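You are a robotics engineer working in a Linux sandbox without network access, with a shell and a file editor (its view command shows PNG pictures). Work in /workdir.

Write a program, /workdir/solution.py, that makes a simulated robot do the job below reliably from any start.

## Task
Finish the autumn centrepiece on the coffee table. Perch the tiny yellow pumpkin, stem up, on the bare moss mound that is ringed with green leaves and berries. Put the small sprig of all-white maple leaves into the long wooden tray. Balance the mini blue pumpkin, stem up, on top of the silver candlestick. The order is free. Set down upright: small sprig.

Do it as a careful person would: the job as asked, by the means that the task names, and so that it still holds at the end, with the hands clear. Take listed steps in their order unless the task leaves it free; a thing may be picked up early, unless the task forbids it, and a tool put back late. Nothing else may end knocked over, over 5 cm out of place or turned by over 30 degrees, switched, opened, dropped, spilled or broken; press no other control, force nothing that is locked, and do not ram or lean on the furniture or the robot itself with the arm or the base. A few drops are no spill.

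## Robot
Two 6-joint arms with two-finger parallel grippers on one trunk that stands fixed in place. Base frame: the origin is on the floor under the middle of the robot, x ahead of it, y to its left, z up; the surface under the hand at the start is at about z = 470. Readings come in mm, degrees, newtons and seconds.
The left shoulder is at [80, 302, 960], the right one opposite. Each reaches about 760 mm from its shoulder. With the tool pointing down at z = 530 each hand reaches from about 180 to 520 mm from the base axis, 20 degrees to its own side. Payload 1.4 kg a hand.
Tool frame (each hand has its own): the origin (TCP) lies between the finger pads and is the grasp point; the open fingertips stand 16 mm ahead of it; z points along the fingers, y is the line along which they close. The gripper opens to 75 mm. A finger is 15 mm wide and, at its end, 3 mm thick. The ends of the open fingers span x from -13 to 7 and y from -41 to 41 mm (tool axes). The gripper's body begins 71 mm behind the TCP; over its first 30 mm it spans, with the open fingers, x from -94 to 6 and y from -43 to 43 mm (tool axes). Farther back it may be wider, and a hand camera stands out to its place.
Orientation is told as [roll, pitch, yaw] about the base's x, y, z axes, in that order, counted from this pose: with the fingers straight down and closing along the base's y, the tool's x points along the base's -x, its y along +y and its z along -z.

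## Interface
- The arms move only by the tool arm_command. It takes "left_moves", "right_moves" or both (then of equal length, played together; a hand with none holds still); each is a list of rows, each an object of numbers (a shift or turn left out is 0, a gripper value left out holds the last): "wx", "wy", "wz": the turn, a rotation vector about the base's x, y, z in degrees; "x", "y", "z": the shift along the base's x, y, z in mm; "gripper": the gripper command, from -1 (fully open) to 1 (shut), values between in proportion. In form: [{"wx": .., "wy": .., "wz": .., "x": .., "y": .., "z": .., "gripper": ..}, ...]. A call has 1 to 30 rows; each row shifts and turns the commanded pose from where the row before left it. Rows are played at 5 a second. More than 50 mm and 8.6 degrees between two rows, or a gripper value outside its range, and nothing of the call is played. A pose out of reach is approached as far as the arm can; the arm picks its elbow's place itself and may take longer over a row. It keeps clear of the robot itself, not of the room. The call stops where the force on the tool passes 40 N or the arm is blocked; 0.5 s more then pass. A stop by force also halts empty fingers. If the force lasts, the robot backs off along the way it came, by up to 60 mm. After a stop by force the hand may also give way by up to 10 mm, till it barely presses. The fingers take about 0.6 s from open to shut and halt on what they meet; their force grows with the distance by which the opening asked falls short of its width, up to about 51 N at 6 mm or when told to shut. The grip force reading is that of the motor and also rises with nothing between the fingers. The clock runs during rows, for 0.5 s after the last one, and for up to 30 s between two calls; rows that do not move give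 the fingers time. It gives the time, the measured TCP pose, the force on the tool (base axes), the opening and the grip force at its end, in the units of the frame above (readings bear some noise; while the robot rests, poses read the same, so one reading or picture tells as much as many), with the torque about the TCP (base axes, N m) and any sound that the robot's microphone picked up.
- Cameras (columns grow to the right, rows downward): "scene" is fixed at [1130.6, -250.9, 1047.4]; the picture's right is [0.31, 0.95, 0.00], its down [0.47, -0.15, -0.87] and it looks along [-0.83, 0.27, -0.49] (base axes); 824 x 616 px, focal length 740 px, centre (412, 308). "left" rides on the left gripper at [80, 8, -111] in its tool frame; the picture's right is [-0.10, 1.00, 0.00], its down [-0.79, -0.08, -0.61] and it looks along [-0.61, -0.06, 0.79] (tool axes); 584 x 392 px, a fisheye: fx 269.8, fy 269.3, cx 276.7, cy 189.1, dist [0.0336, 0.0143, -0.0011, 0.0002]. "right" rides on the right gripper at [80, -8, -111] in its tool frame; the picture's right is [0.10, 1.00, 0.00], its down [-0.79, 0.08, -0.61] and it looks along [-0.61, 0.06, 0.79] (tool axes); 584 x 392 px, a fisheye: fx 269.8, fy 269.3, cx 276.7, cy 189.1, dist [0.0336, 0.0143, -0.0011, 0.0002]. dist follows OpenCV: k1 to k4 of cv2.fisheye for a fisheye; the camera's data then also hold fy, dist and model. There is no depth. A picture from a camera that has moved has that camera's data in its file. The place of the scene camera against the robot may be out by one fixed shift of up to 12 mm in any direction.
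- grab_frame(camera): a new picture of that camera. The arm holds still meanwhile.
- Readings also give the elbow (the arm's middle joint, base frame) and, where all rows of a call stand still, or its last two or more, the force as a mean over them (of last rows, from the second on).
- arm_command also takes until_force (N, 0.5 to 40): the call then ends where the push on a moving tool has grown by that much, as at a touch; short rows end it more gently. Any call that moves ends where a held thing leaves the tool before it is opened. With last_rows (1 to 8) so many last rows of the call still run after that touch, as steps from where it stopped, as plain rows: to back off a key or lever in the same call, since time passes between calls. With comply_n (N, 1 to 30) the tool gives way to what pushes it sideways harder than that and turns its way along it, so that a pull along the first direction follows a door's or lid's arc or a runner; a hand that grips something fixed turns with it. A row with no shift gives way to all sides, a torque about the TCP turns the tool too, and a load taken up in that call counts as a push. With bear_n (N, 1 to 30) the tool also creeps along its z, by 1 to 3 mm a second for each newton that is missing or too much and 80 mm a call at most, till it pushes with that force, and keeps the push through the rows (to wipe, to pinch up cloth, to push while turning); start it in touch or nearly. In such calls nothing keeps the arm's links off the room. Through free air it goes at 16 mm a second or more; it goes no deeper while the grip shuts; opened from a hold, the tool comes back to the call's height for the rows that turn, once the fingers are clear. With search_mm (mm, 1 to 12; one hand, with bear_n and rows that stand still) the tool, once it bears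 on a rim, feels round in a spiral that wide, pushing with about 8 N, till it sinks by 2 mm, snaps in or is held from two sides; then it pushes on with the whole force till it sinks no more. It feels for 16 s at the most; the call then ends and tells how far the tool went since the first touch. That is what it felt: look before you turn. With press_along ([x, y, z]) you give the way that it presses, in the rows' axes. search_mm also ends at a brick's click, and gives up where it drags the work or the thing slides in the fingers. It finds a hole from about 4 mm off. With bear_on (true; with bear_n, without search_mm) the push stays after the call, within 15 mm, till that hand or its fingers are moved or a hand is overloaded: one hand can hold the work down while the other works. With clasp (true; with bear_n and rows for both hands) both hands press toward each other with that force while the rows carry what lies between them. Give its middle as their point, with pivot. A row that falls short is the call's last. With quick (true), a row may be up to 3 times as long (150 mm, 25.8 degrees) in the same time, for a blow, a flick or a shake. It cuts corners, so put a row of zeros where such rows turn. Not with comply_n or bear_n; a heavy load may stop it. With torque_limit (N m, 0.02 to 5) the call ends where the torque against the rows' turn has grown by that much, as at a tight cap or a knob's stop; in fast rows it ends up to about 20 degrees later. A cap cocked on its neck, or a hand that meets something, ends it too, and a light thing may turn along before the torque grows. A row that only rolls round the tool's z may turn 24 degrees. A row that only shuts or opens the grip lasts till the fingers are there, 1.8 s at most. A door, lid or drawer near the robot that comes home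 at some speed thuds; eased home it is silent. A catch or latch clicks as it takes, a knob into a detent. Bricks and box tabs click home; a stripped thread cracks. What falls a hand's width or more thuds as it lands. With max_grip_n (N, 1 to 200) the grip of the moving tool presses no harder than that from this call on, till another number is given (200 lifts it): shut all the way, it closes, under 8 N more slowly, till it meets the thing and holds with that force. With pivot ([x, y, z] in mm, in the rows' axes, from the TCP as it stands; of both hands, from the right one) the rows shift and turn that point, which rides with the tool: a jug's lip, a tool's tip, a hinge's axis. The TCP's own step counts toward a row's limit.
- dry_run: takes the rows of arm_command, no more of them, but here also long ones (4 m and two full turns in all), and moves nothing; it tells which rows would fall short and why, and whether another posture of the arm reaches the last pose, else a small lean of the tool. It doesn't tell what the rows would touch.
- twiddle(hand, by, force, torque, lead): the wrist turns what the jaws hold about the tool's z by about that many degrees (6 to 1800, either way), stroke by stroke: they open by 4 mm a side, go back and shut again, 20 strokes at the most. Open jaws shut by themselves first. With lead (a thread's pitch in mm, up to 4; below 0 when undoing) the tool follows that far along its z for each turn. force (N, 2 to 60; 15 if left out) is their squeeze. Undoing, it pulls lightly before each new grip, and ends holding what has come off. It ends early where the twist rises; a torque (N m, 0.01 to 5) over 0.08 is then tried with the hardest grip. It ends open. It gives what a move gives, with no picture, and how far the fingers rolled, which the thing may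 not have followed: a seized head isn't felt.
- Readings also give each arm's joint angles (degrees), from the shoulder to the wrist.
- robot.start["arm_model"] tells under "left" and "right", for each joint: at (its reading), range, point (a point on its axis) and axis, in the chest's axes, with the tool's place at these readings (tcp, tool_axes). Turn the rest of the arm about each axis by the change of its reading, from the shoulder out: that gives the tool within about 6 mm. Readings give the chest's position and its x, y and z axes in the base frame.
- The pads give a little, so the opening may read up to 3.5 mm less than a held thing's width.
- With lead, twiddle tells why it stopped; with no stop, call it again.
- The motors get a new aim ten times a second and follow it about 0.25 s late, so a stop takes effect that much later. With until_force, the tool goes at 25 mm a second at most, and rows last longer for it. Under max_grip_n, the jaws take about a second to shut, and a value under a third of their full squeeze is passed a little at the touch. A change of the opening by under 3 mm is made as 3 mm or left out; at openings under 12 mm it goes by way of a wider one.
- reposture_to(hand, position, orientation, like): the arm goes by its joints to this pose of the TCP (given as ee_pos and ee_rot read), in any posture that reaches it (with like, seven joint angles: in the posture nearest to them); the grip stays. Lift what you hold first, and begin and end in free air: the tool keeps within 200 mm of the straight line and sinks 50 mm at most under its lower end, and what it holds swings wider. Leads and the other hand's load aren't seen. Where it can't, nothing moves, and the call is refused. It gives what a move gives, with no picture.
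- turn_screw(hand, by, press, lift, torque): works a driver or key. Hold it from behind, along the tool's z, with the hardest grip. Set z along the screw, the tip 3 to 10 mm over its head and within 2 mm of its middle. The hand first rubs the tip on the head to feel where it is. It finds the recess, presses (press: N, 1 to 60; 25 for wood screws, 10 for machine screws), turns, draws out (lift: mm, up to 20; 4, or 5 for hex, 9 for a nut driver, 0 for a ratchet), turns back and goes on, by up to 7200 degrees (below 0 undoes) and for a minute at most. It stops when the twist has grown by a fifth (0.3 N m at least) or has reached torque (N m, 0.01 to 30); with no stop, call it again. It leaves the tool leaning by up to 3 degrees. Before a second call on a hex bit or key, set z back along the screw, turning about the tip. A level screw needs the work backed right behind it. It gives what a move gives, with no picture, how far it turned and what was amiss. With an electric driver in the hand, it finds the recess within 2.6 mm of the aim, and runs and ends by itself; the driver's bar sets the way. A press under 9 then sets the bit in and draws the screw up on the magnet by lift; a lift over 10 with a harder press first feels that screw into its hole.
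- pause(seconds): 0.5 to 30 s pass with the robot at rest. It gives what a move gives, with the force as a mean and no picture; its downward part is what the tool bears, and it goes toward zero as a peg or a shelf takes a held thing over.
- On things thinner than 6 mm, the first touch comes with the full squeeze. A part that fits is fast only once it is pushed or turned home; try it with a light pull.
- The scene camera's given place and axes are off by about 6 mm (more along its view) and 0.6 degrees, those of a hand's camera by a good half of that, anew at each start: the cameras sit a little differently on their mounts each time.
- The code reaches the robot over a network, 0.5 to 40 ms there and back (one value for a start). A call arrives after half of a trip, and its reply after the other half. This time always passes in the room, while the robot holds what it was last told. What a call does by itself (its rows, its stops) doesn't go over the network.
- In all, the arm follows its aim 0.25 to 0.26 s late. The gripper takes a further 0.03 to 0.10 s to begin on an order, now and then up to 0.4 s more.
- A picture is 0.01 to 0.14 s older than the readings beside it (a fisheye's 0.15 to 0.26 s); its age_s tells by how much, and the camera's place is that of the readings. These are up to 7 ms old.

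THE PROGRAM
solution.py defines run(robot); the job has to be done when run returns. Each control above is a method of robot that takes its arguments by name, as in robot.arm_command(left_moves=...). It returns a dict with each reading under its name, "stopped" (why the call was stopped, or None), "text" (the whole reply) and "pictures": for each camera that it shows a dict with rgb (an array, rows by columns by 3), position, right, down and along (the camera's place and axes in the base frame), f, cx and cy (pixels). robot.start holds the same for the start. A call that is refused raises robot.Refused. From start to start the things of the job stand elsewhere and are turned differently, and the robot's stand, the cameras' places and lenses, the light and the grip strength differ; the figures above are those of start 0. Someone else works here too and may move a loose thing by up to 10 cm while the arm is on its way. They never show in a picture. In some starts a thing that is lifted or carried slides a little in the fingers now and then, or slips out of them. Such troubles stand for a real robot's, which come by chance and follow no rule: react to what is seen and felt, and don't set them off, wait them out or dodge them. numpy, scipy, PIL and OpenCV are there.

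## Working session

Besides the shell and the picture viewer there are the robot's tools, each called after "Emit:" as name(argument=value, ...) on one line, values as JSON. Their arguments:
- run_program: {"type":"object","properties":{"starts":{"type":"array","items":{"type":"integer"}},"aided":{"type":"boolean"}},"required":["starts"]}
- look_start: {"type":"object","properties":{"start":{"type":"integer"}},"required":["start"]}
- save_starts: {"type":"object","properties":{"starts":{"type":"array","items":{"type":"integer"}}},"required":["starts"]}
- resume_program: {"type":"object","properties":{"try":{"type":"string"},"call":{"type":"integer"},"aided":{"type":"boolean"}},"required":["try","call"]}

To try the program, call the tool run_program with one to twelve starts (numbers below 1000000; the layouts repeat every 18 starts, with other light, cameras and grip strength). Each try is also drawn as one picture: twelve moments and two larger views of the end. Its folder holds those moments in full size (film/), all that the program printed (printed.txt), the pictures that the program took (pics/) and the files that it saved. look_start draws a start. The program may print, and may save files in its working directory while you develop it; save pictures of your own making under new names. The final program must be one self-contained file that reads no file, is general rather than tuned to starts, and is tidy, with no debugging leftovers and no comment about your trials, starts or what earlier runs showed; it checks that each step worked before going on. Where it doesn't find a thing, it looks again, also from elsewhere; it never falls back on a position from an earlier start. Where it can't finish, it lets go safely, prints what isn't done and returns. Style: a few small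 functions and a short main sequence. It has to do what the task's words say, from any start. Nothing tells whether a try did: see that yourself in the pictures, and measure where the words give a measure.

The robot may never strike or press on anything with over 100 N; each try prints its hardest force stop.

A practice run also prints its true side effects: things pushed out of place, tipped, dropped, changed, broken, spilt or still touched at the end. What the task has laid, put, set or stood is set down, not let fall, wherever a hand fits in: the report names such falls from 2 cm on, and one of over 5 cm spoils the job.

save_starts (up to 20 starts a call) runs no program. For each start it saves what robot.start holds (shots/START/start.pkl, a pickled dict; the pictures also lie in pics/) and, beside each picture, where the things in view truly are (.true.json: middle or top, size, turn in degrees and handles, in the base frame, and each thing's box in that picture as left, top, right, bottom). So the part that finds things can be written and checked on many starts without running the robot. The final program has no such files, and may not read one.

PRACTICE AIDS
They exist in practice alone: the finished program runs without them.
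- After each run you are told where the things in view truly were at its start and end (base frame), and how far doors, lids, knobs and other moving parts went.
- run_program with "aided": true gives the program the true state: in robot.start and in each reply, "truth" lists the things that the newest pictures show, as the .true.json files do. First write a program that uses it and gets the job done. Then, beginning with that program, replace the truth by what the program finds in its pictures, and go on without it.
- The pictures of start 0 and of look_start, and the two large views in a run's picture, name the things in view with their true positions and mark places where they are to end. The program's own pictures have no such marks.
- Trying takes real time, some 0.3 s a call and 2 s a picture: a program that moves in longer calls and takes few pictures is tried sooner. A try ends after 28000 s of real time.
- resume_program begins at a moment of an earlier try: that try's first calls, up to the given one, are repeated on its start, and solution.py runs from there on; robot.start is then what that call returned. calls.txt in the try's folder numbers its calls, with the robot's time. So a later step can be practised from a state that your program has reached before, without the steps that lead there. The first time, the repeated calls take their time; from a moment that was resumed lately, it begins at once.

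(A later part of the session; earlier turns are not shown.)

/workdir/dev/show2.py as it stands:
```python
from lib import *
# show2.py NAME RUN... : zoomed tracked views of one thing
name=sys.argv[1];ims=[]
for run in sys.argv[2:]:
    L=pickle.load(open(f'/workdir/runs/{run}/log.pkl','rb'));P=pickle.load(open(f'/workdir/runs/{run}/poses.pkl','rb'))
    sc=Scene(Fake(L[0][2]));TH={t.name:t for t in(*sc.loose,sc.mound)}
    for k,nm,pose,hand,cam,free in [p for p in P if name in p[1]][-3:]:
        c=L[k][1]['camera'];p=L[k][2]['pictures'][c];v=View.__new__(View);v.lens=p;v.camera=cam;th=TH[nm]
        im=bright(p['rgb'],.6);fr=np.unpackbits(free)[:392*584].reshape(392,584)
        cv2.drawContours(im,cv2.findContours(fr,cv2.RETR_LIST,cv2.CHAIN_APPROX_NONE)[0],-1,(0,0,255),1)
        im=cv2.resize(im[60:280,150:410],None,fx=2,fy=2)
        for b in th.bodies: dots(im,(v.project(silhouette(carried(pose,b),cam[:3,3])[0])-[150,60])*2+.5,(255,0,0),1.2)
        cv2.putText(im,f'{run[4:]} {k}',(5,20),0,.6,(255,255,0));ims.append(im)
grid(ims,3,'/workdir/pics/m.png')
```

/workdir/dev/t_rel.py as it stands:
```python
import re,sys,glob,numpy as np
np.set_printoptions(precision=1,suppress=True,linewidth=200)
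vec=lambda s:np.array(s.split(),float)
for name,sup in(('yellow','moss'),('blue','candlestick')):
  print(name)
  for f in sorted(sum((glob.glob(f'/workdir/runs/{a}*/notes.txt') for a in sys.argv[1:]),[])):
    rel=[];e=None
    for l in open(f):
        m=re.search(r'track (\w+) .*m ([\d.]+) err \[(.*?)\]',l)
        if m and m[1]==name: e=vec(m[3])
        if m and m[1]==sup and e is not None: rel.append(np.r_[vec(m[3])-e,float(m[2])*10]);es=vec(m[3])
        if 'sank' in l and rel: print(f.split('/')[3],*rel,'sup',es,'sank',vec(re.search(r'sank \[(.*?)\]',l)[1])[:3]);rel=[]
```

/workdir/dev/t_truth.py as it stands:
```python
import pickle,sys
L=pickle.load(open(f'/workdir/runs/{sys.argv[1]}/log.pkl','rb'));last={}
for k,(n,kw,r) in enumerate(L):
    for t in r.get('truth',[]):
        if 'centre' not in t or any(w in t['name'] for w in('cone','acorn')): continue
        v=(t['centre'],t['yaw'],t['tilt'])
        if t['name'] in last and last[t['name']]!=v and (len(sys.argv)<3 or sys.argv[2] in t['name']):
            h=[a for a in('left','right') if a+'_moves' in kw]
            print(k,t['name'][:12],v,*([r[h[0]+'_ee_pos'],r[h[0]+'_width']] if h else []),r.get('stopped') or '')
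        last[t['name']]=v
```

Emit:
run_program(starts=[5,10,11,12,13,14,15,16,17], aided=true)

```text
start 5: the program ran to its end; ended at 376 s after 203 calls; force stops 0; side effects: none; picture: runs/014_start5/film.png
truly, at the start (base frame, mm): tiny yellow pumpkin middle [356.0, -103.0, 494.0], turned 88.0 degrees; moss mound with leaves and berries middle [529.0, 32.0, 538.0], turned -90.0 degrees; white leaf pick middle [252.0, -124.0, 530.0], turned 0.0 degrees; mini pumpkin middle [294.0, -264.0, 500.0], turned -86.0 degrees; candlestick middle [302.0, -459.0, 540.0], turned -40.0 degrees; large acorn middle [450.0, 2.0, 491.0], turned 53.0 degrees; pine cone middle [462.0, -52.0, 502.0], turned -90.0 degrees; pine cone middle [461.0, 61.0, 502.0], turned 160.0 degrees; small mint pumpkin middle [529.0, -385.0, 567.0], turned -90.0 degrees; pine cone middle [451.0, -296.0, 497.0], turned -40.0 degrees; pine cone middle [462.0, -337.0, 502.0], turned 10.0 degrees; pine cone middle [452.0, -223.0, 499.0], turned -90.0 degrees; pearl pumpkin middle [519.0, -262.0, 548.0], turned -90.0 degrees; pine cone middle [465.0, -437.0, 502.0], turned 60.0 degrees; pine cone middle [465.0, -182.0, 502.0], turned -40.0 degrees; large acorn middle [454.0, -499.0, 491.0], turned 127.0 degrees
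truly, at the end (base frame, mm): tiny yellow pumpkin middle [529.0, 23.0, 568.0], turned 69.0 degrees; moss mound with leaves and berries middle [529.0, 32.0, 538.0], turned -90.0 degrees; white leaf pick middle [519.0, -118.0, 538.0], turned 69.0 degrees; mini pumpkin middle [301.0, -463.0, 640.0], turned -146.0 degrees; candlestick middle [302.0, -459.0, 540.0], turned -40.0 degrees; large acorn middle [454.0, -499.0, 491.0], turned 127.0 degrees; pine cone middle [465.0, -437.0, 502.0], turned 60.0 degrees; small mint pumpkin middle [529.0, -385.0, 567.0], turned -90.0 degrees; pine cone middle [470.0, -557.0, 502.0], turned 110.0 degrees; pine cone middle [462.0, -337.0, 502.0], turned 10.0 degrees; pine cone middle [451.0, -296.0, 497.0], turned -40.0 degrees; low moss mound with white leaves middle [539.0, -383.0, 541.0], turned -90.0 degrees; pearl pumpkin middle [519.0, -262.0, 548.0], turned -90.0 degrees; pine cone middle [452.0, -223.0, 499.0], turned -90.0 degrees; pine cone middle [605.0, -442.0, 502.0], turned -100.0 degrees; pine cone middle [598.0, -561.0, 502.0], turned -50.0 degrees
Trouble: the white sprig is not where it should be.
Trouble: the fingers missed the white sprig.

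start 10: the program ran to its end; ended at 218 s after 129 calls; force stops 0; side effects: none; picture: runs/014_start10/film.png
truly, at the start (base frame, mm): tiny yellow pumpkin middle [359.0, 284.0, 494.0], turned -87.0 degrees; moss mound with leaves and berries middle [612.0, 219.0, 538.0], turned -90.0 degrees; white leaf pick middle [335.0, 149.0, 530.0], turned 75.0 degrees; mini pumpkin middle [345.0, -105.0, 500.0], turned 67.0 degrees; candlestick middle [351.0, -283.0, 540.0], turned 34.0 degrees; large acorn middle [533.0, 189.0, 491.0], turned 53.0 degrees; pine cone middle [544.0, 248.0, 502.0], turned 160.0 degrees; pine cone middle [545.0, 135.0, 502.0], turned -90.0 degrees; small mint pumpkin middle [612.0, -198.0, 567.0], turned -90.0 degrees; pine cone middle [534.0, -109.0, 497.0], turned -40.0 degrees; pearl pumpkin middle [602.0, -75.0, 548.0], turned -90.0 degrees; pine cone middle [545.0, -150.0, 502.0], turned 10.0 degrees; pine cone middle [535.0, -36.0, 499.0], turned -90.0 degrees; pine cone middle [548.0, 5.0, 502.0], turned -40.0 degrees; pine cone middle [548.0, -250.0, 502.0], turned 60.0 degrees; low moss mound with white leaves middle [622.0, -196.0, 541.0], turned -90.0 degrees
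truly, at the end (base frame, mm): tiny yellow pumpkin middle [615.0, 211.0, 568.0], turned -111.0 degrees; moss mound with leaves and berries middle [612.0, 219.0, 538.0], turned -90.0 degrees; white leaf pick middle [586.0, -325.0, 538.0], turned 7.0 degrees; centre tray top [614.0, -65.0, 478.0], turned -90.0 degrees; mini pumpkin middle [341.0, -286.0, 640.0], turned 47.0 degrees; candlestick middle [351.0, -283.0, 540.0], turned 34.0 degrees; pine cone middle [553.0, -370.0, 502.0], turned 110.0 degrees; large acorn middle [537.0, -312.0, 491.0], turned 127.0 degrees

start 11: the program ran to its end; ended at 279 s after 168 calls; force stops 0; side effects: none; picture: runs/014_start11/film.png
truly, at the start (base frame, mm): tiny yellow pumpkin middle [256.0, 435.0, 494.0], turned -25.0 degrees; moss mound with leaves and berries middle [529.0, 433.0, 538.0], turned -90.0 degrees; white leaf pick middle [296.0, 324.0, 530.0], turned -16.0 degrees; mini pumpkin middle [301.0, 167.0, 500.0], turned 175.0 degrees; candlestick middle [298.0, -43.0, 540.0], turned 127.0 degrees; small mint pumpkin middle [529.0, 16.0, 567.0], turned -90.0 degrees; pine cone middle [462.0, 64.0, 502.0], turned 10.0 degrees; pine cone middle [451.0, 105.0, 497.0], turned -40.0 degrees; pine cone middle [465.0, -36.0, 502.0], turned 60.0 degrees; large acorn middle [454.0, -98.0, 491.0], turned 127.0 degrees; pearl pumpkin middle [519.0, 139.0, 548.0], turned -90.0 degrees; pine cone middle [462.0, 349.0, 502.0], turned -90.0 degrees; pine cone middle [452.0, 178.0, 499.0], turned -90.0 degrees; large acorn middle [450.0, 403.0, 491.0], turned 53.0 degrees; low moss mound with white leaves middle [539.0, 18.0, 541.0], turned -90.0 degrees; pine cone middle [461.0, 462.0,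 502.0], turned 160.0 degrees
truly, at the end (base frame, mm): tiny yellow pumpkin middle [536.0, 426.0, 568.0], turned -88.0 degrees; moss mound with leaves and berries middle [542.0, 429.0, 538.0], turned -112.0 degrees; white leaf pick middle [512.0, 282.0, 538.0], turned 19.0 degrees; centre tray top [531.0, 149.0, 478.0], turned -90.0 degrees; mini pumpkin middle [301.0, -51.0, 640.0], turned 146.0 degrees; candlestick middle [298.0, -43.0, 540.0], turned 127.0 degrees; large acorn middle [450.0, 403.0, 491.0], turned 53.0 degrees; pine cone middle [462.0, 349.0, 502.0], turned -90.0 degrees; pine cone middle [606.0, 466.0, 502.0], turned 50.0 degrees; pine cone middle [465.0, 219.0, 502.0], turned -40.0 degrees
Trouble: the fingers missed the white sprig.

start 12: the program ran to its end; ended at 272 s after 154 calls; force stops 0; side effects: none; picture: runs/014_start12/film.png
truly, at the start (base frame, mm): tiny yellow pumpkin middle [390.0, 307.0, 494.0], turned -62.0 degrees; moss mound with leaves and berries middle [546.0, 219.0, 538.0], turned -90.0 degrees; white leaf pick middle [344.0, 37.0, 530.0], turned -156.0 degrees; centre tray top [548.0, -65.0, 478.0], turned -90.0 degrees; mini pumpkin middle [337.0, -103.0, 500.0], turned -70.0 degrees; candlestick middle [327.0, -321.0, 540.0], turned 98.0 degrees; small mint pumpkin middle [546.0, -198.0, 567.0], turned -90.0 degrees; pine cone middle [482.0, -250.0, 502.0], turned 60.0 degrees; pine cone middle [479.0, -150.0, 502.0], turned 10.0 degrees; pearl pumpkin middle [536.0, -75.0, 548.0], turned -90.0 degrees; low moss mound with white leaves middle [556.0, -196.0, 541.0], turned -90.0 degrees; pine cone middle [468.0, -109.0, 497.0], turned -40.0 degrees; large acorn middle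 [471.0, -312.0, 491.0], turned 127.0 degrees; pine cone middle [487.0, -370.0, 502.0], turned 110.0 degrees; pine cone middle [469.0, -36.0, 499.0], turned -90.0 degrees; pine cone middle [622.0, -255.0, 502.0], turned -100.0 degrees
truly, at the end (base frame, mm): tiny yellow pumpkin middle [550.0, 209.0, 568.0], turned -89.0 degrees; moss mound with leaves and berries middle [547.0, 219.0, 538.0], turned -91.0 degrees; white leaf pick middle [533.0, -314.0, 538.0], turned 121.0 degrees; centre tray top [548.0, -65.0, 478.0], turned -90.0 degrees; mini pumpkin middle [326.0, -324.0, 640.0], turned -140.0 degrees; candlestick middle [327.0, -321.0, 540.0], turned 98.0 degrees; pine cone middle [487.0, -370.0, 502.0], turned 110.0 degrees; large acorn middle [471.0, -312.0, 491.0], turned 127.0 degrees; pine cone middle [478.0, 248.0, 502.0], turned 160.0 degrees; pine cone middle [482.0, -250.0, 502.0], turned 60.0 degrees; large acorn middle [467.0, 189.0, 491.0], turned 53.0 degrees
Trouble: the yellow pumpkin is not where it should be.

start 13: the program ran to its end; ended at 287 s after 159 calls; force stops 0; side effects: none; picture: runs/014_start13/film.png
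truly, at the start (base frame, mm): tiny yellow pumpkin middle [383.0, 394.0, 494.0], turned 58.0 degrees; moss mound with leaves and berries middle [616.0, 269.0, 538.0], turned -90.0 degrees; white leaf pick middle [367.0, 41.0, 530.0], turned 53.0 degrees; centre tray top [618.0, -15.0, 478.0], turned -90.0 degrees; mini pumpkin middle [333.0, -90.0, 500.0], turned 41.0 degrees; candlestick middle [410.0, -220.0, 540.0], turned 138.0 degrees; large acorn middle [537.0, 239.0, 491.0], turned 53.0 degrees; pine cone middle [548.0, 298.0, 502.0], turned 160.0 degrees; pine cone middle [549.0, 185.0, 502.0], turned -90.0 degrees; pine cone middle [552.0, 55.0, 502.0], turned -40.0 degrees; small mint pumpkin middle [616.0, -148.0, 567.0], turned -90.0 degrees; pine cone middle [539.0, 14.0, 499.0], turned -90.0 degrees; pine cone middle [549.0, -101.0, 502.0], turned 10.0 degrees; pine cone middle [692.0, 195.0, 502.0], turned 0.0 degrees; pine cone middle [693.0, 302.0, 502.0], turned 50.0 degrees; pine cone middle [538.0, -59.0, 497.0], turned -40.0 degrees
truly, at the end (base frame, mm): tiny yellow pumpkin middle [626.0, 261.0, 568.0], turned 49.0 degrees; moss mound with leaves and berries middle [616.0, 268.0, 538.0], turned -89.0 degrees; white leaf pick middle [609.0, -268.0, 538.0], turned 12.0 degrees; centre tray top [618.0, -15.0, 478.0], turned -90.0 degrees; mini pumpkin middle [413.0, -218.0, 640.0], turned 11.0 degrees; candlestick middle [410.0, -220.0, 540.0], turned 138.0 degrees; pine cone middle [557.0, -320.0, 502.0], turned 110.0 degrees; pine cone middle [548.0, 298.0, 502.0], turned 160.0 degrees; large acorn middle [541.0, -262.0, 491.0], turned 127.0 degrees
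Trouble: the white sprig is not where it should be.

start 14: the program ran to its end; ended at 289 s after 163 calls; force stops 0; side effects: none; picture: runs/014_start14/film.png
truly, at the start (base frame, mm): tiny yellow pumpkin middle [268.0, 26.0, 494.0], turned -43.0 degrees; moss mound with leaves and berries middle [579.0, 20.0, 538.0], turned -90.0 degrees; white leaf pick middle [326.0, -161.0, 530.0], turned 42.0 degrees; mini pumpkin middle [299.0, -287.0, 500.0], turned -119.0 degrees; candlestick middle [345.0, -427.0, 540.0], turned -38.0 degrees; small mint pumpkin middle [579.0, -397.0, 567.0], turned -90.0 degrees; pine cone middle [512.0, -350.0, 502.0], turned 10.0 degrees; pearl pumpkin middle [569.0, -275.0, 548.0], turned -90.0 degrees; pine cone middle [501.0, -308.0, 497.0], turned -40.0 degrees; pine cone middle [515.0, -449.0, 502.0], turned 60.0 degrees; pine cone middle [502.0, -235.0, 499.0], turned -90.0 degrees; large acorn middle [500.0, -10.0, 491.0], turned 53.0 degrees; pine cone middle [512.0, -64.0, 502.0], turned -90.0 degrees; low moss mound with white leaves middle [589.0, -395.0, 541.0], turned -90.0 degrees; pine cone middle [511.0, 49.0, 502.0], turned 160.0 degrees; large acorn middle [504.0, -511.0, 491.0], turned 127.0 degrees
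truly, at the end (base frame, mm): tiny yellow pumpkin middle [581.0, 14.0, 568.0], turned 13.0 degrees; moss mound with leaves and berries middle [579.0, 20.0, 538.0], turned -90.0 degrees; white leaf pick middle [566.0, -517.0, 538.0], turned -16.0 degrees; centre tray top [581.0, -264.0, 478.0], turned -90.0 degrees; mini pumpkin middle [347.0, -430.0, 640.0], turned -149.0 degrees; candlestick middle [345.0, -427.0, 540.0], turned -38.0 degrees; large acorn middle [504.0, -511.0, 491.0], turned 127.0 degrees; pine cone middle [515.0, -449.0, 502.0], turned 60.0 degrees; small mint pumpkin middle [579.0, -397.0, 567.0], turned -90.0 degrees; pine cone middle [520.0, -569.0, 502.0], turned 110.0 degrees; pine cone middle [512.0, -350.0, 502.0], turned 10.0 degrees; pine cone middle [501.0, -308.0, 497.0], turned -40.0 degrees; low moss mound with white leaves middle [589.0, -395.0, 541.0], turned -90.0 degrees; pearl pumpkin middle [569.0, -275.0, 548.0], turned -90.0 degrees; pine cone middle [502.0, -235.0, 499.0], turned -90.0 degrees
Trouble: the white sprig is not where it should be.

start 15: the program ran to its end; ended at 211 s after 131 calls; force stops 0; side effects: none; picture: runs/014_start15/film.png
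truly, at the start (base frame, mm): tiny yellow pumpkin middle [333.0, 208.0, 494.0], turned -160.0 degrees; moss mound with leaves and berries middle [629.0, 295.0, 538.0], turned -90.0 degrees; white leaf pick middle [438.0, 255.0, 530.0], turned -80.0 degrees; mini pumpkin middle [453.0, -110.0, 500.0], turned -169.0 degrees; candlestick middle [412.0, -214.0, 540.0], turned 94.0 degrees; small mint pumpkin middle [629.0, -122.0, 567.0], turned -90.0 degrees; pine cone middle [562.0, -74.0, 502.0], turned 10.0 degrees; pine cone middle [551.0, -33.0, 497.0], turned -40.0 degrees; large acorn middle [550.0, 265.0, 491.0], turned 53.0 degrees; pine cone middle [561.0, 324.0, 502.0], turned 160.0 degrees; pine cone middle [565.0, -174.0, 502.0], turned 60.0 degrees; pine cone middle [562.0, 211.0, 502.0], turned -90.0 degrees; pearl pumpkin middle [619.0, 1.0, 548.0], turned -90.0 degrees; large acorn middle [554.0, -236.0, 491.0], turned 127.0 degrees; pine cone middle [552.0, 40.0, 499.0], turned -90.0 degrees; low moss mound with white leaves middle [639.0, -120.0, 541.0], turned -90.0 degrees
truly, at the end (base frame, mm): tiny yellow pumpkin middle [626.0, 288.0, 568.0], turned -96.0 degrees; moss mound with leaves and berries middle [629.0, 295.0, 538.0], turned -90.0 degrees; white leaf pick middle [620.0, 132.0, 538.0], turned 7.0 degrees; centre tray top [631.0, 11.0, 478.0], turned -90.0 degrees; mini pumpkin middle [411.0, -216.0, 640.0], turned 172.0 degrees; candlestick middle [412.0, -214.0, 540.0], turned 94.0 degrees; pine cone middle [570.0, -294.0, 502.0], turned 110.0 degrees; pine cone middle [561.0, 324.0, 502.0], turned 160.0 degrees

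start 16: the program ran to its end; ended at 214 s after 129 calls; force stops 0; side effects: none; picture: runs/014_start16/film.png
truly, at the start (base frame, mm): tiny yellow pumpkin middle [245.0, 372.0, 494.0], turned 65.0 degrees; moss mound with leaves and berries middle [529.0, 414.0, 538.0], turned -90.0 degrees; white leaf pick middle [344.0, 351.0, 530.0], turned 78.0 degrees; centre tray top [531.0, 130.0, 478.0], turned -90.0 degrees; mini pumpkin middle [353.0, 173.0, 500.0], turned 36.0 degrees; candlestick middle [237.0, 25.0, 540.0], turned -50.0 degrees; large acorn middle [450.0, 384.0, 491.0], turned 53.0 degrees; pine cone middle [462.0, 330.0, 502.0], turned -90.0 degrees; pine cone middle [461.0, 443.0, 502.0], turned 160.0 degrees; small mint pumpkin middle [529.0, -3.0, 567.0], turned -90.0 degrees; pine cone middle [462.0, 45.0, 502.0], turned 10.0 degrees; pine cone middle [451.0, 86.0, 497.0], turned -40.0 degrees; pine cone middle [465.0, 200.0, 502.0], turned -40.0 degrees; pearl pumpkin middle [519.0, 120.0, 548.0], turned -90.0 degrees; pine cone middle [465.0, -55.0, 502.0], turned 60.0 degrees; pine cone middle [452.0, 159.0, 499.0], turned -90.0 degrees
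truly, at the end (base frame, mm): tiny yellow pumpkin middle [535.0, 408.0, 568.0], turned 121.0 degrees; moss mound with leaves and berries middle [533.0, 418.0, 538.0], turned -101.0 degrees; white leaf pick middle [478.0, 267.0, 538.0], turned -3.0 degrees; centre tray top [531.0, 130.0, 478.0], turned -90.0 degrees; mini pumpkin middle [234.0, 26.0, 640.0], turned -24.0 degrees; candlestick middle [237.0, 25.0, 540.0], turned -50.0 degrees; pine cone middle [461.0, 443.0, 502.0], turned 160.0 degrees; large acorn middle [450.0, 384.0, 491.0], turned 53.0 degrees; pine cone middle [462.0, 330.0, 502.0], turned -90.0 degrees; pine cone middle [606.0, 447.0, 502.0], turned 50.0 degrees; pine cone middle [465.0, 200.0, 502.0], turned -40.0 degrees

start 17: the program ran to its end; ended at 198 s after 125 calls; force stops 0; side effects: none; picture: runs/014_start17/film.png
truly, at the start (base frame, mm): tiny yellow pumpkin middle [297.0, 446.0, 494.0], turned 163.0 degrees; moss mound with leaves and berries middle [579.0, 396.0, 538.0], turned -90.0 degrees; white leaf pick middle [329.0, 314.0, 530.0], turned 7.0 degrees; mini pumpkin middle [277.0, 132.0, 500.0], turned 174.0 degrees; candlestick middle [297.0, 16.0, 540.0], turned 121.0 degrees; small mint pumpkin middle [579.0, -21.0, 567.0], turned -90.0 degrees; pine cone middle [512.0, 26.0, 502.0], turned 10.0 degrees; pine cone middle [501.0, 68.0, 497.0], turned -40.0 degrees; pine cone middle [515.0, -73.0, 502.0], turned 60.0 degrees
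truly, at the end (base frame, mm): tiny yellow pumpkin middle [587.0, 392.0, 568.0], turned 136.0 degrees; moss mound with leaves and berries middle [580.0, 394.0, 538.0], turned -91.0 degrees; white leaf pick middle [565.0, 248.0, 538.0], turned 3.0 degrees; centre tray top [581.0, 112.0, 478.0], turned -90.0 degrees; mini pumpkin middle [299.0, 8.0, 640.0], turned 171.0 degrees; candlestick middle [297.0, 16.0, 540.0], turned 121.0 degrees; pine cone middle [511.0, 425.0, 502.0], turned 160.0 degrees; pine cone middle [512.0, 312.0, 502.0], turned -90.0 degrees
```

```bash
cd /workdir/dev; for s in 11 16 17; do echo == $s; python t_truth.py 014_start$s moss | cut -c1-120; grep "^[0-9]* >\|sank\|('" ../runs/014_start$s/notes.txt | cut -c1-150 | grep -v "back_off\|plan"; done; grep "sprig" ../runs/014_start11/notes.txt | head -9 | cut -c1-170;  python t_truth.py 014_start11 white | head -5; grep "sprig" ../runs/014_start5/notes.txt | head -16 | cut -c1-170;  python t_truth.py 014_start5 white | head -6
```

```text
== 11
127 moss mound w ([530.0, 432.0, 539.0], -90.0, 1) [529.3, 414.6, 570.6] 49.3 
128 moss mound w ([530.0, 432.0, 538.0], -90.0, 1) [530.1, 415.5, 569.9] 49.3 
131 moss mound w ([530.0, 432.0, 537.0], -90.0, 1) [531.0, 415.2, 567.8] 49.3 
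132 moss mound w ([533.0, 426.0, 542.0], -91.0, 6) [531.2, 415.5, 566.2] 56.5 
133 moss mound w ([542.0, 429.0, 538.0], -112.0, 0) [522.5, 401.8, 627.1] 56.5 
26 > understand
26     ('white sprig', 'left', np.int64(2), True, 4, 2, np.float64(4.3))
26 > pick_up white sprig left
70 > understand
70     ('white sprig', 'left', np.int64(0), True, 8, 3, np.float64(8.1))
70 > pick_up white sprig left
82 > set_down left
90 > touch_down left
94   sank [-0.1 -0.1 -3.5 -0.3  0.6 -0. ] foot [514.1 281.7 480. ] [6.4, 2.1, 1.2] [  6.2  89.4  41.   41.8 -21.2 -22.5]
98     ('yellow pumpkin', 'left', np.int64(2), True, 16, 4, np.float64(15.6))
98 > pick_up yellow pumpkin left
114 > set_down left
122 > touch_down left
131   sank [  6.5   0.6 -16.2   0.1  -0.5  -0.3] foot [531.7 415.3 539.9] [-0.4, 1.1, 2.8] [ 14.3  83.5  46.7  28.3   8.5 -45.4]
135     ('blue pumpkin', 'left', np.int64(2), True, 0, 0, np.float64(0.0))
135 > pick_up blue pumpkin left
147 > set_down left
155 > touch_down left
161   sank [ 1.3 -3.7 -7.  -0.5 -0.4  0.2] foot [296.  -55.1 610.8] [-2.5, 4.4, 6.7] [-56.1  61.2  79.4  13.3  -1.    3.6]
== 16
82 moss mound w ([530.0, 412.0, 539.0], -90.0, 1) [532.8, 403.5, 570.3] 48.1 
83 moss mound w ([530.0, 413.0, 539.0], -90.0, 1) [533.6, 404.2, 569.3] 48.1 
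84 moss mound w ([530.0, 413.0, 538.0], -90.0, 1) [533.4, 403.5, 567.9] 48.1 
86 moss mound w ([530.0, 413.0, 537.0], -90.0, 1) [533.3, 404.4, 566.6] 48.1 
88 moss mound w ([531.0, 417.0, 538.0], -95.0, 0) [534.0, 404.4, 566.6] 55.1 
89 moss mound w ([533.0, 418.0, 538.0], -101.0, 0) [533.3, 403.3, 623.5] 55.1 
26 > understand
26     ('white sprig', 'left', np.int64(0), True, 13, 9, np.float64(12.8))
26 > pick_up white sprig left
38 > set_down left
47 > touch_down left
52   sank [-0.2 -0.2 -8.2  0.   0.4 -0. ] foot [472.4 272.  480.1] [-5.2, -0.1, 5.6] [  3.   88.4  42.6  51.  -16.1   5.8]
56     ('yellow pumpkin', 'left', np.int64(1), True, 13, 0, np.float64(13.4))
56 > pick_up yellow pumpkin left
69 > set_down left
78 > touch_down left
87   sank [ -2.1  -0.4 -20.1  -0.2   0.5   0.2] foot [526.3 402.9 536.9] [-6.6, -2.2, 5.4] [ 17.5  88.5  36.3  41.3   0.2 -72.5]
91     ('blue pumpkin', 'left', np.int64(0), True, 8, 2, np.float64(7.9))
91 > pick_up blue pumpkin left
107 > set_down left
115 > touch_down left
122   sank [  0.7   0.1 -13.9   0.3   0.2  -0.2] foot [226.7  25.1 609.2] [-1.8, 3.1, 5.7] [-60.8  63.1  79.1  35.8   1.9   8.4]
== 17
84 moss mound w ([579.0, 395.0, 538.0], -90.0, 0) [582.8, 389.6, 571.8] 49.8 
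85 moss mound w ([580.0, 395.0, 538.0], -90.0, 1) [584.6, 388.7, 571.8] 49.8 
87 moss mound w ([580.0, 395.0, 537.0], -90.0, 1) [584.2, 388.8, 569.9] 49.8 
89 moss mound w ([582.0, 390.0, 541.0], -89.0, 5) [586.2, 389.5, 567.6] 56.8 
90 moss mound w ([580.0, 394.0, 538.0], -91.0, 0) [557.7, 374.7, 623.9] 56.8 
26 > understand
26     ('white sprig', 'left', np.int64(2), True, 4, 2, np.float64(4.2))
26 > pick_up white sprig left
38 > set_down left
47 > touch_down left
53   sank [ 0.4 -0.4 -8.8 -0.4  0.5 -0.1] foot [559.5 256.5 479.1] [-7.6, 0.0, 6.2] [  1.4  86.9  41.   34.5 -16.4 -10.9]
57     ('yellow pumpkin', 'left', np.int64(3), True, 17, 2, np.float64(16.6))
57 > pick_up yellow pumpkin left
72 > set_down left
80 > touch_down left
88   sank [  2.8  -0.4 -10.8   0.   -0.2  -0. ] foot [577.9 395.8 539.9] [-6.4, -1.0, 5.1] [  9.7  87.1  41.   19.8   6.9 -19.2]
92     ('blue pumpkin', 'left', np.int64(2), True, 1, 1, np.float64(0.8))
92 > pick_up blue pumpkin left
104 > set_down left
112 > touch_down left
118   sank [ 2.6 -2.3 -7.6 -0.3 -0.6  0.1] foot [290.6  13.1 611.4] [-0.6, 0.6, 6.5] [-51.3  54.4  97.    2.6  -2.2   8.5]
26    white sprig [294.3 316.2 470.4] 0.59 0.71
26 > plan white sprig
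26     ('white sprig', 'left', np.int64(2), True, 4, 2, np.float64(4.3))
26 > pick_up white sprig left
29   track white sprig [292.5 316.  473.3] moved [-1.8 -0.2  2.9] sc 0.47 m 0.88 err [-9.1 -5.8  3.3] tilt 0 w 45.0
31   track white sprig [291.9 316.2 474.8] moved [-0.6  0.2  1.5] sc 0.45 m 0.89 err [-9.7 -5.7  4.8] tilt 0 w 45.0
33   track white sprig [291.7 316.3 475.5] moved [-0.2  0.1  0.7] sc 0.50 m 0.83 err [-9.9 -5.6  5.5] tilt 0 w 45.0
35   track white sprig [292.  316.2 474.7] moved [ 0.2 -0.1 -0.7] sc 0.49 m 0.80 err [-9.6 -5.6  4.7] tilt 0 w 45.0
41 TROUBLE pick_up the fingers missed the white sprig
41 white leaf p ([295.0, 320.0, 532.0], -17.0, 3) [251.1, 333.3, 571.2] 1.4 
42 white leaf p ([296.0, 321.0, 530.0], -14.0, 0) [250.8, 333.3, 571.3] 14.4 
43 white leaf p ([294.0, 319.0, 530.0], -10.0, 0) [282.4, 332.7, 731.4] 14.4 
80 white leaf p ([294.0, 317.0, 532.0], -12.0, 2) [254.7, 327.4, 572.0] 1.8 
81 white leaf p ([293.0, 316.0, 556.0], -12.0, 2) [254.1, 327.5, 596.5] 1.4 
27    white sprig [ 246.5 -124.3  470.7] 0.70 0.70
27 > plan white sprig
27     ('white sprig', 'right', np.int64(2), True, 13, 11, np.float64(12.9))
27 > pick_up white sprig right
32   track white sprig [ 246.5 -124.3  470.7] moved [0. 0. 0.] sc 0.00 m 0.00 err [-40.4 -85.1   0.7] tilt 0 w 44.1
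32 TROUBLE pick_up the white sprig is not where it should be
59    white sprig [273.8 -38.1 472.3] 0.50 0.79
59 > plan white sprig
59     ('white sprig', 'right', np.int64(2), True, 13, 11, np.float64(12.7))
59 > pick_up white sprig right
64   track white sprig [277.  -34.6 474.4] moved [3.2 3.5 2.1] sc 0.41 m 0.78 err [-9.9  4.5  4.4] tilt 0 w 44.1
66   track white sprig [278.  -35.4 474.8] moved [ 0.9 -0.8  0.5] sc 0.37 m 0.72 err [-9.   3.7  4.8] tilt 0 w 44.1
68   track white sprig [278.1 -35.3 475.7] moved [0.1 0.1 0.8] sc 0.39 m 0.83 err [-8.8  3.9  5.7] tilt 0 w 44.1
70   track white sprig [277.4 -35.2 477.4] moved [-0.7  0.   1.7] sc 0.45 m 0.72 err [-9.5  3.9  7.4] tilt 0 w 44.1
74 TROUBLE pick_up the fingers missed the white sprig
102    white sprig [274.6 -43.8 468.8] 0.61 0.65
30 white leaf p ([281.0, -38.0, 530.0], -6.0, 0) [201.0, -105.2, 634.9] 74.9 
74 white leaf p ([281.0, -42.0, 532.0], -6.0, 2) [237.3, -34.2, 573.1] 1.4 
75 white leaf p ([281.0, -42.0, 532.0], -6.0, 1) [301.8, 482.3, 803.9] 74.9 
76 white leaf p ([282.0, -41.0, 530.0], -4.0, 0) [237.1, -34.2, 573.4] 14.3 
77 white leaf p ([281.0, -44.0, 530.0], 0.0, 0) [298.1, -35.5, 727.3] 14.3 
117 white leaf p ([281.0, -46.0, 532.0], -1.0, 2) [237.3, -42.4, 574.8] 1.8 
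```

```bash
cd /workdir/dev; python t_rel.py 014; tail -16 ../runs/014_start10/notes.txt | cut -c1-170; python t_truth.py 014_start10 mini | tail -14
```

```text
yellow
014_start10 [ 0.9 -0.2 -1.   8.4] [ 1.   0.3 -0.6  8.4] [ 0.9 -0.6 -1.3  8. ] sup [-11.8 -10.5   0.7] sank [  1.   -0.6 -11.8]
014_start11 [ 0.3  3.  -2.5  6.5] [-2.  -0.6  2.   6.7] [-4.  -3.3  4.3  7.7] sup [ -5.9 -10.3   3.8] sank [  6.5   0.6 -16.2]
014_start12 [-0.5  0.5 -1.2  7.2] [-0.9  1.3  0.2  8.9] [-1.5  0.3  0.3  8.8] sup [-14.6   7.3   1.3] sank [  5.6  -0.9 -10.6]
014_start13 [ 4.7  0.1 -2.5  6.8] [ 3.9  0.1 -2.1  7.2] [ 3.4  0.6 -2.6  7.1] sup [-1.2 -5.4  0. ] sank [  2.3  -0.4 -10.2]
014_start14 [-8.   3.2  6.   8.8] [-9.1  3.9  6.3  9.6] [-9.2  5.2  6.4  8.8] sup [-3.2 -1.4 -2.3] sank [  2.9  -3.8 -18.8]
014_start15 [-4.   1.4  3.5  8. ] [-12.1   2.4   8.6   7.2] [-13.3   2.4   9.6   9.1] sup [ -1.2 -10.5  -2.3] sank [  6.   -1.2 -19.3]
014_start16 [-0.9 -1.4  1.8 10. ] [-0.5 -3.9  4.2  7.8] [-1.  -4.3  4.5  7.5] sup [-8.8 -2.9  2.7] sank [ -2.1  -0.4 -20.1]
014_start17 [ 3.3  2.9 -3.5  6.8] [ 2.7  2.5 -3.2  5.8] [ 2.   2.2 -3.   6.5] sup [-9.7  7.4 -2.2] sank [  2.8  -0.4 -10.8]
014_start5 [-1.1 -2.8 -0.4  8.4] [-0.7 -0.9 -0.3  8. ] [-0.5 -2.2 -0.2  9. ] sup [-13.5   5.7  -3.8] sank [  1.5  -1.3 -14.3]
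blue
014_start10 [-17.1  -4.3  -2.7   6.7] [-14.2  -2.5  -5.6   7.5] [-12.   -2.5  -6.1   7.3] sup [-13.9 -10.1 -15.8] sank [ 0.2  0.3 -6.9]
014_start11 [ 1.1 -3.2 -4.   9.1] [ 1.4 -3.8 -5.   9.4] [ 1.4 -3.7 -5.5  9.3] sup [-4.3 -7.8 -2.9] sank [ 1.3 -3.7 -7. ]
014_start12 [-0.6 -1.1 -1.2  8.1] [-0.6 -0.6 -1.   8.3] [-0.9 -1.  -2.2  7.9] sup [-9.2  2.4 -0.9] sank [-0.7  0.6 -9.3]
014_start13 [ 0.8  0.1 -4.3  8.6] [ 0.6  0.4 -4.8  8.6] [ 1.4  0.5 -6.2  8.2] sup [-7.5 -4.2 -5.5] sank [ 0.2 -0.2 -6.4]
014_start14 [ 0.6 -1.6 -3.   9.6] [ 1.  -1.8 -4.3  8.2] [ 0.5 -2.  -4.1  8.7] sup [-7.4 -0.3 -2.2] sank [ 0.2  0.9 -7.9]
014_start15 [-2.6 -0.9  0.5  7.4] [-2.6 -1.5 -0.5  6.8] [-2.1 -1.7 -1.3  6.5] sup [-13.6  -6.8  -4.7] sank [-0.8 -0.4 -9.8]
014_start16 [-2.8  0.1  0.4  7.9] [-3.3  0.1  1.8  9. ] [-2.6  0.2  1.4  9.2] sup [-10.6   0.5   2.6] sank [  0.7   0.1 -13.9]
014_start17 [ 0.4 -3.  -3.6  9.4] [-0.3 -3.9 -3.9  8.4] [-0.3 -3.3 -5.5  9.2] sup [-9.   0.3 -2. ] sank [ 2.6 -2.3 -7.6]
014_start5 [-2.5 -2.8 -6.3  6.5] [-1.9 -4.7 -7.7  7.4] [-1.8 -4.  -7.   7.8] sup [-6.   1.3 -4.4] sank [ 0.5  0.3 -3.4]
97   track blue pumpkin [ 334.1 -117.6  457.5] moved [  6.6  -6.5 -12.2] sc 0.56 m 0.80 err [-10.9 -12.6 -12.5] tilt 0 w 71.5
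99   track blue pumpkin [ 336.2 -116.6  454.8] moved [ 2.1  0.9 -2.6] sc 0.61 m 0.88 err [ -8.8 -11.6 -15.2] tilt 0 w 71.5
101   track blue pumpkin [ 335.6 -115.9  454.9] moved [-0.6  0.8  0.1] sc 0.61 m 0.70 err [ -9.4 -10.9 -15.1] tilt 0 w 71.5
103   track blue pumpkin [ 335.1 -115.5  455.6] moved [-0.4  0.4  0.6] sc 0.54 m 0.68 err [ -9.9 -10.5 -14.4] tilt 0 w 71.5
109   track blue pumpkin [ 334.9 -114.3  480.1] moved [0.2 1.6 0.9] sc 0.55 m 0.78 err [ -8.1  -9.3 -12.9] tilt 0 w 58.2
109 > set_down right
111   track blue pumpkin [ 327.4 -289.4  664.2] moved [ 0.5  0.1 -0.5] sc 0.61 m 0.89 err [ 0.4 -7.4 -6.8] tilt 0 w 58.2
111   track candlestick [ 334.3 -294.7  460.5] moved [ 5.3 -4.2 -8.3] sc 0.66 m 0.67 err [-16.7 -11.7  -9.5] tilt 0 w 58.2
113   track blue pumpkin [ 331.5 -294.3  640.5] moved [0.  0.3 0. ] sc 0.60 m 0.89 err [-0.5 -8.3 -8.5] tilt 1 w 58.2
113   track candlestick [ 336.3 -293.8  455.9] moved [ 2.   0.9 -4.6] sc 0.69 m 0.75 err [-14.7 -10.8 -14.1] tilt 0 w 58.2
115   track blue pumpkin [ 338.1 -294.6  621.3] moved [-0.1  0.1  0.1] sc 0.59 m 0.89 err [-1.9 -7.6 -9.7] tilt 1 w 58.2
115   track candlestick [ 337.1 -293.1  454.2] moved [ 0.8  0.7 -1.7] sc 0.63 m 0.73 err [-13.9 -10.1 -15.8] tilt 0 w 58.2
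117   track blue pumpkin [ 338.6 -293.1  604.8] moved [ 0.  -0.2 -0.4] sc 0.54 m 0.85 err [ -2.4  -7.1 -11.2] tilt 1 w 58.2
117 > touch_down right
123   sank [ 0.2  0.3 -6.9 -0.1  0.8 -0.4] foot [ 339.  -292.8  597.9] [-3.8, 0.6, 10.4] [  1.5  51.1 120.1 -17.1   4.  -18.6]
127   track blue pumpkin [ 337.6 -294.1  601.5] moved [-1.4 -1.3  3.6] sc 0.59 m 0.88 err [-3.4 -8.1 -8.5] tilt 0 w 72.3
107 mini pumpkin ([344.0, -104.0, 500.0], 67.0, 0) [333.8, -107.4, 498.4] 58.2 
108 mini pumpkin ([343.0, -105.0, 523.0], 67.0, 0) [332.9, -108.5, 521.8] 58.2 
110 mini pumpkin ([327.0, -282.0, 701.0], 48.0, 0) [319.4, -283.9, 698.7] 58.2 
112 mini pumpkin ([332.0, -286.0, 679.0], 47.0, 1) [324.4, -288.9, 676.6] 58.2 
114 mini pumpkin ([340.0, -287.0, 661.0], 48.0, 1) [331.6, -289.5, 659.0] 58.2 
116 mini pumpkin ([341.0, -286.0, 646.0], 48.0, 1) [332.2, -288.0, 644.1] 58.2 
118 mini pumpkin ([342.0, -286.0, 645.0], 47.0, 1) [333.6, -287.4, 642.2] 58.2 
119 mini pumpkin ([343.0, -286.0, 643.0], 47.0, 1) [334.6, -287.1, 640.4] 58.2 
120 mini pumpkin ([341.0, -285.0, 640.0], 47.0, 1) [332.0, -287.1, 638.0] 58.2 
123 mini pumpkin ([341.0, -285.0, 640.0], 47.0, 0) [332.7, -287.7, 637.3] 58.2 
124 mini pumpkin ([341.0, -286.0, 640.0], 47.0, 0) [331.1, -288.5, 632.6] 72.3 
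```

```bash
cd /workdir/dev; sed -i 's/im\[60:280,150:410\],None,fx=2,fy=2/im[10:230,150:410],None,fx=2,fy=2/; s/-\[150,60\]/-[150,10]/' show2.py; python show2.py moss 014_start14 014_start15 014_start11; cp ../pics/m.png ../pics/m1.png; python show2.py candle 014_start10 014_start11 014_start5
```

```text
(no output)
```

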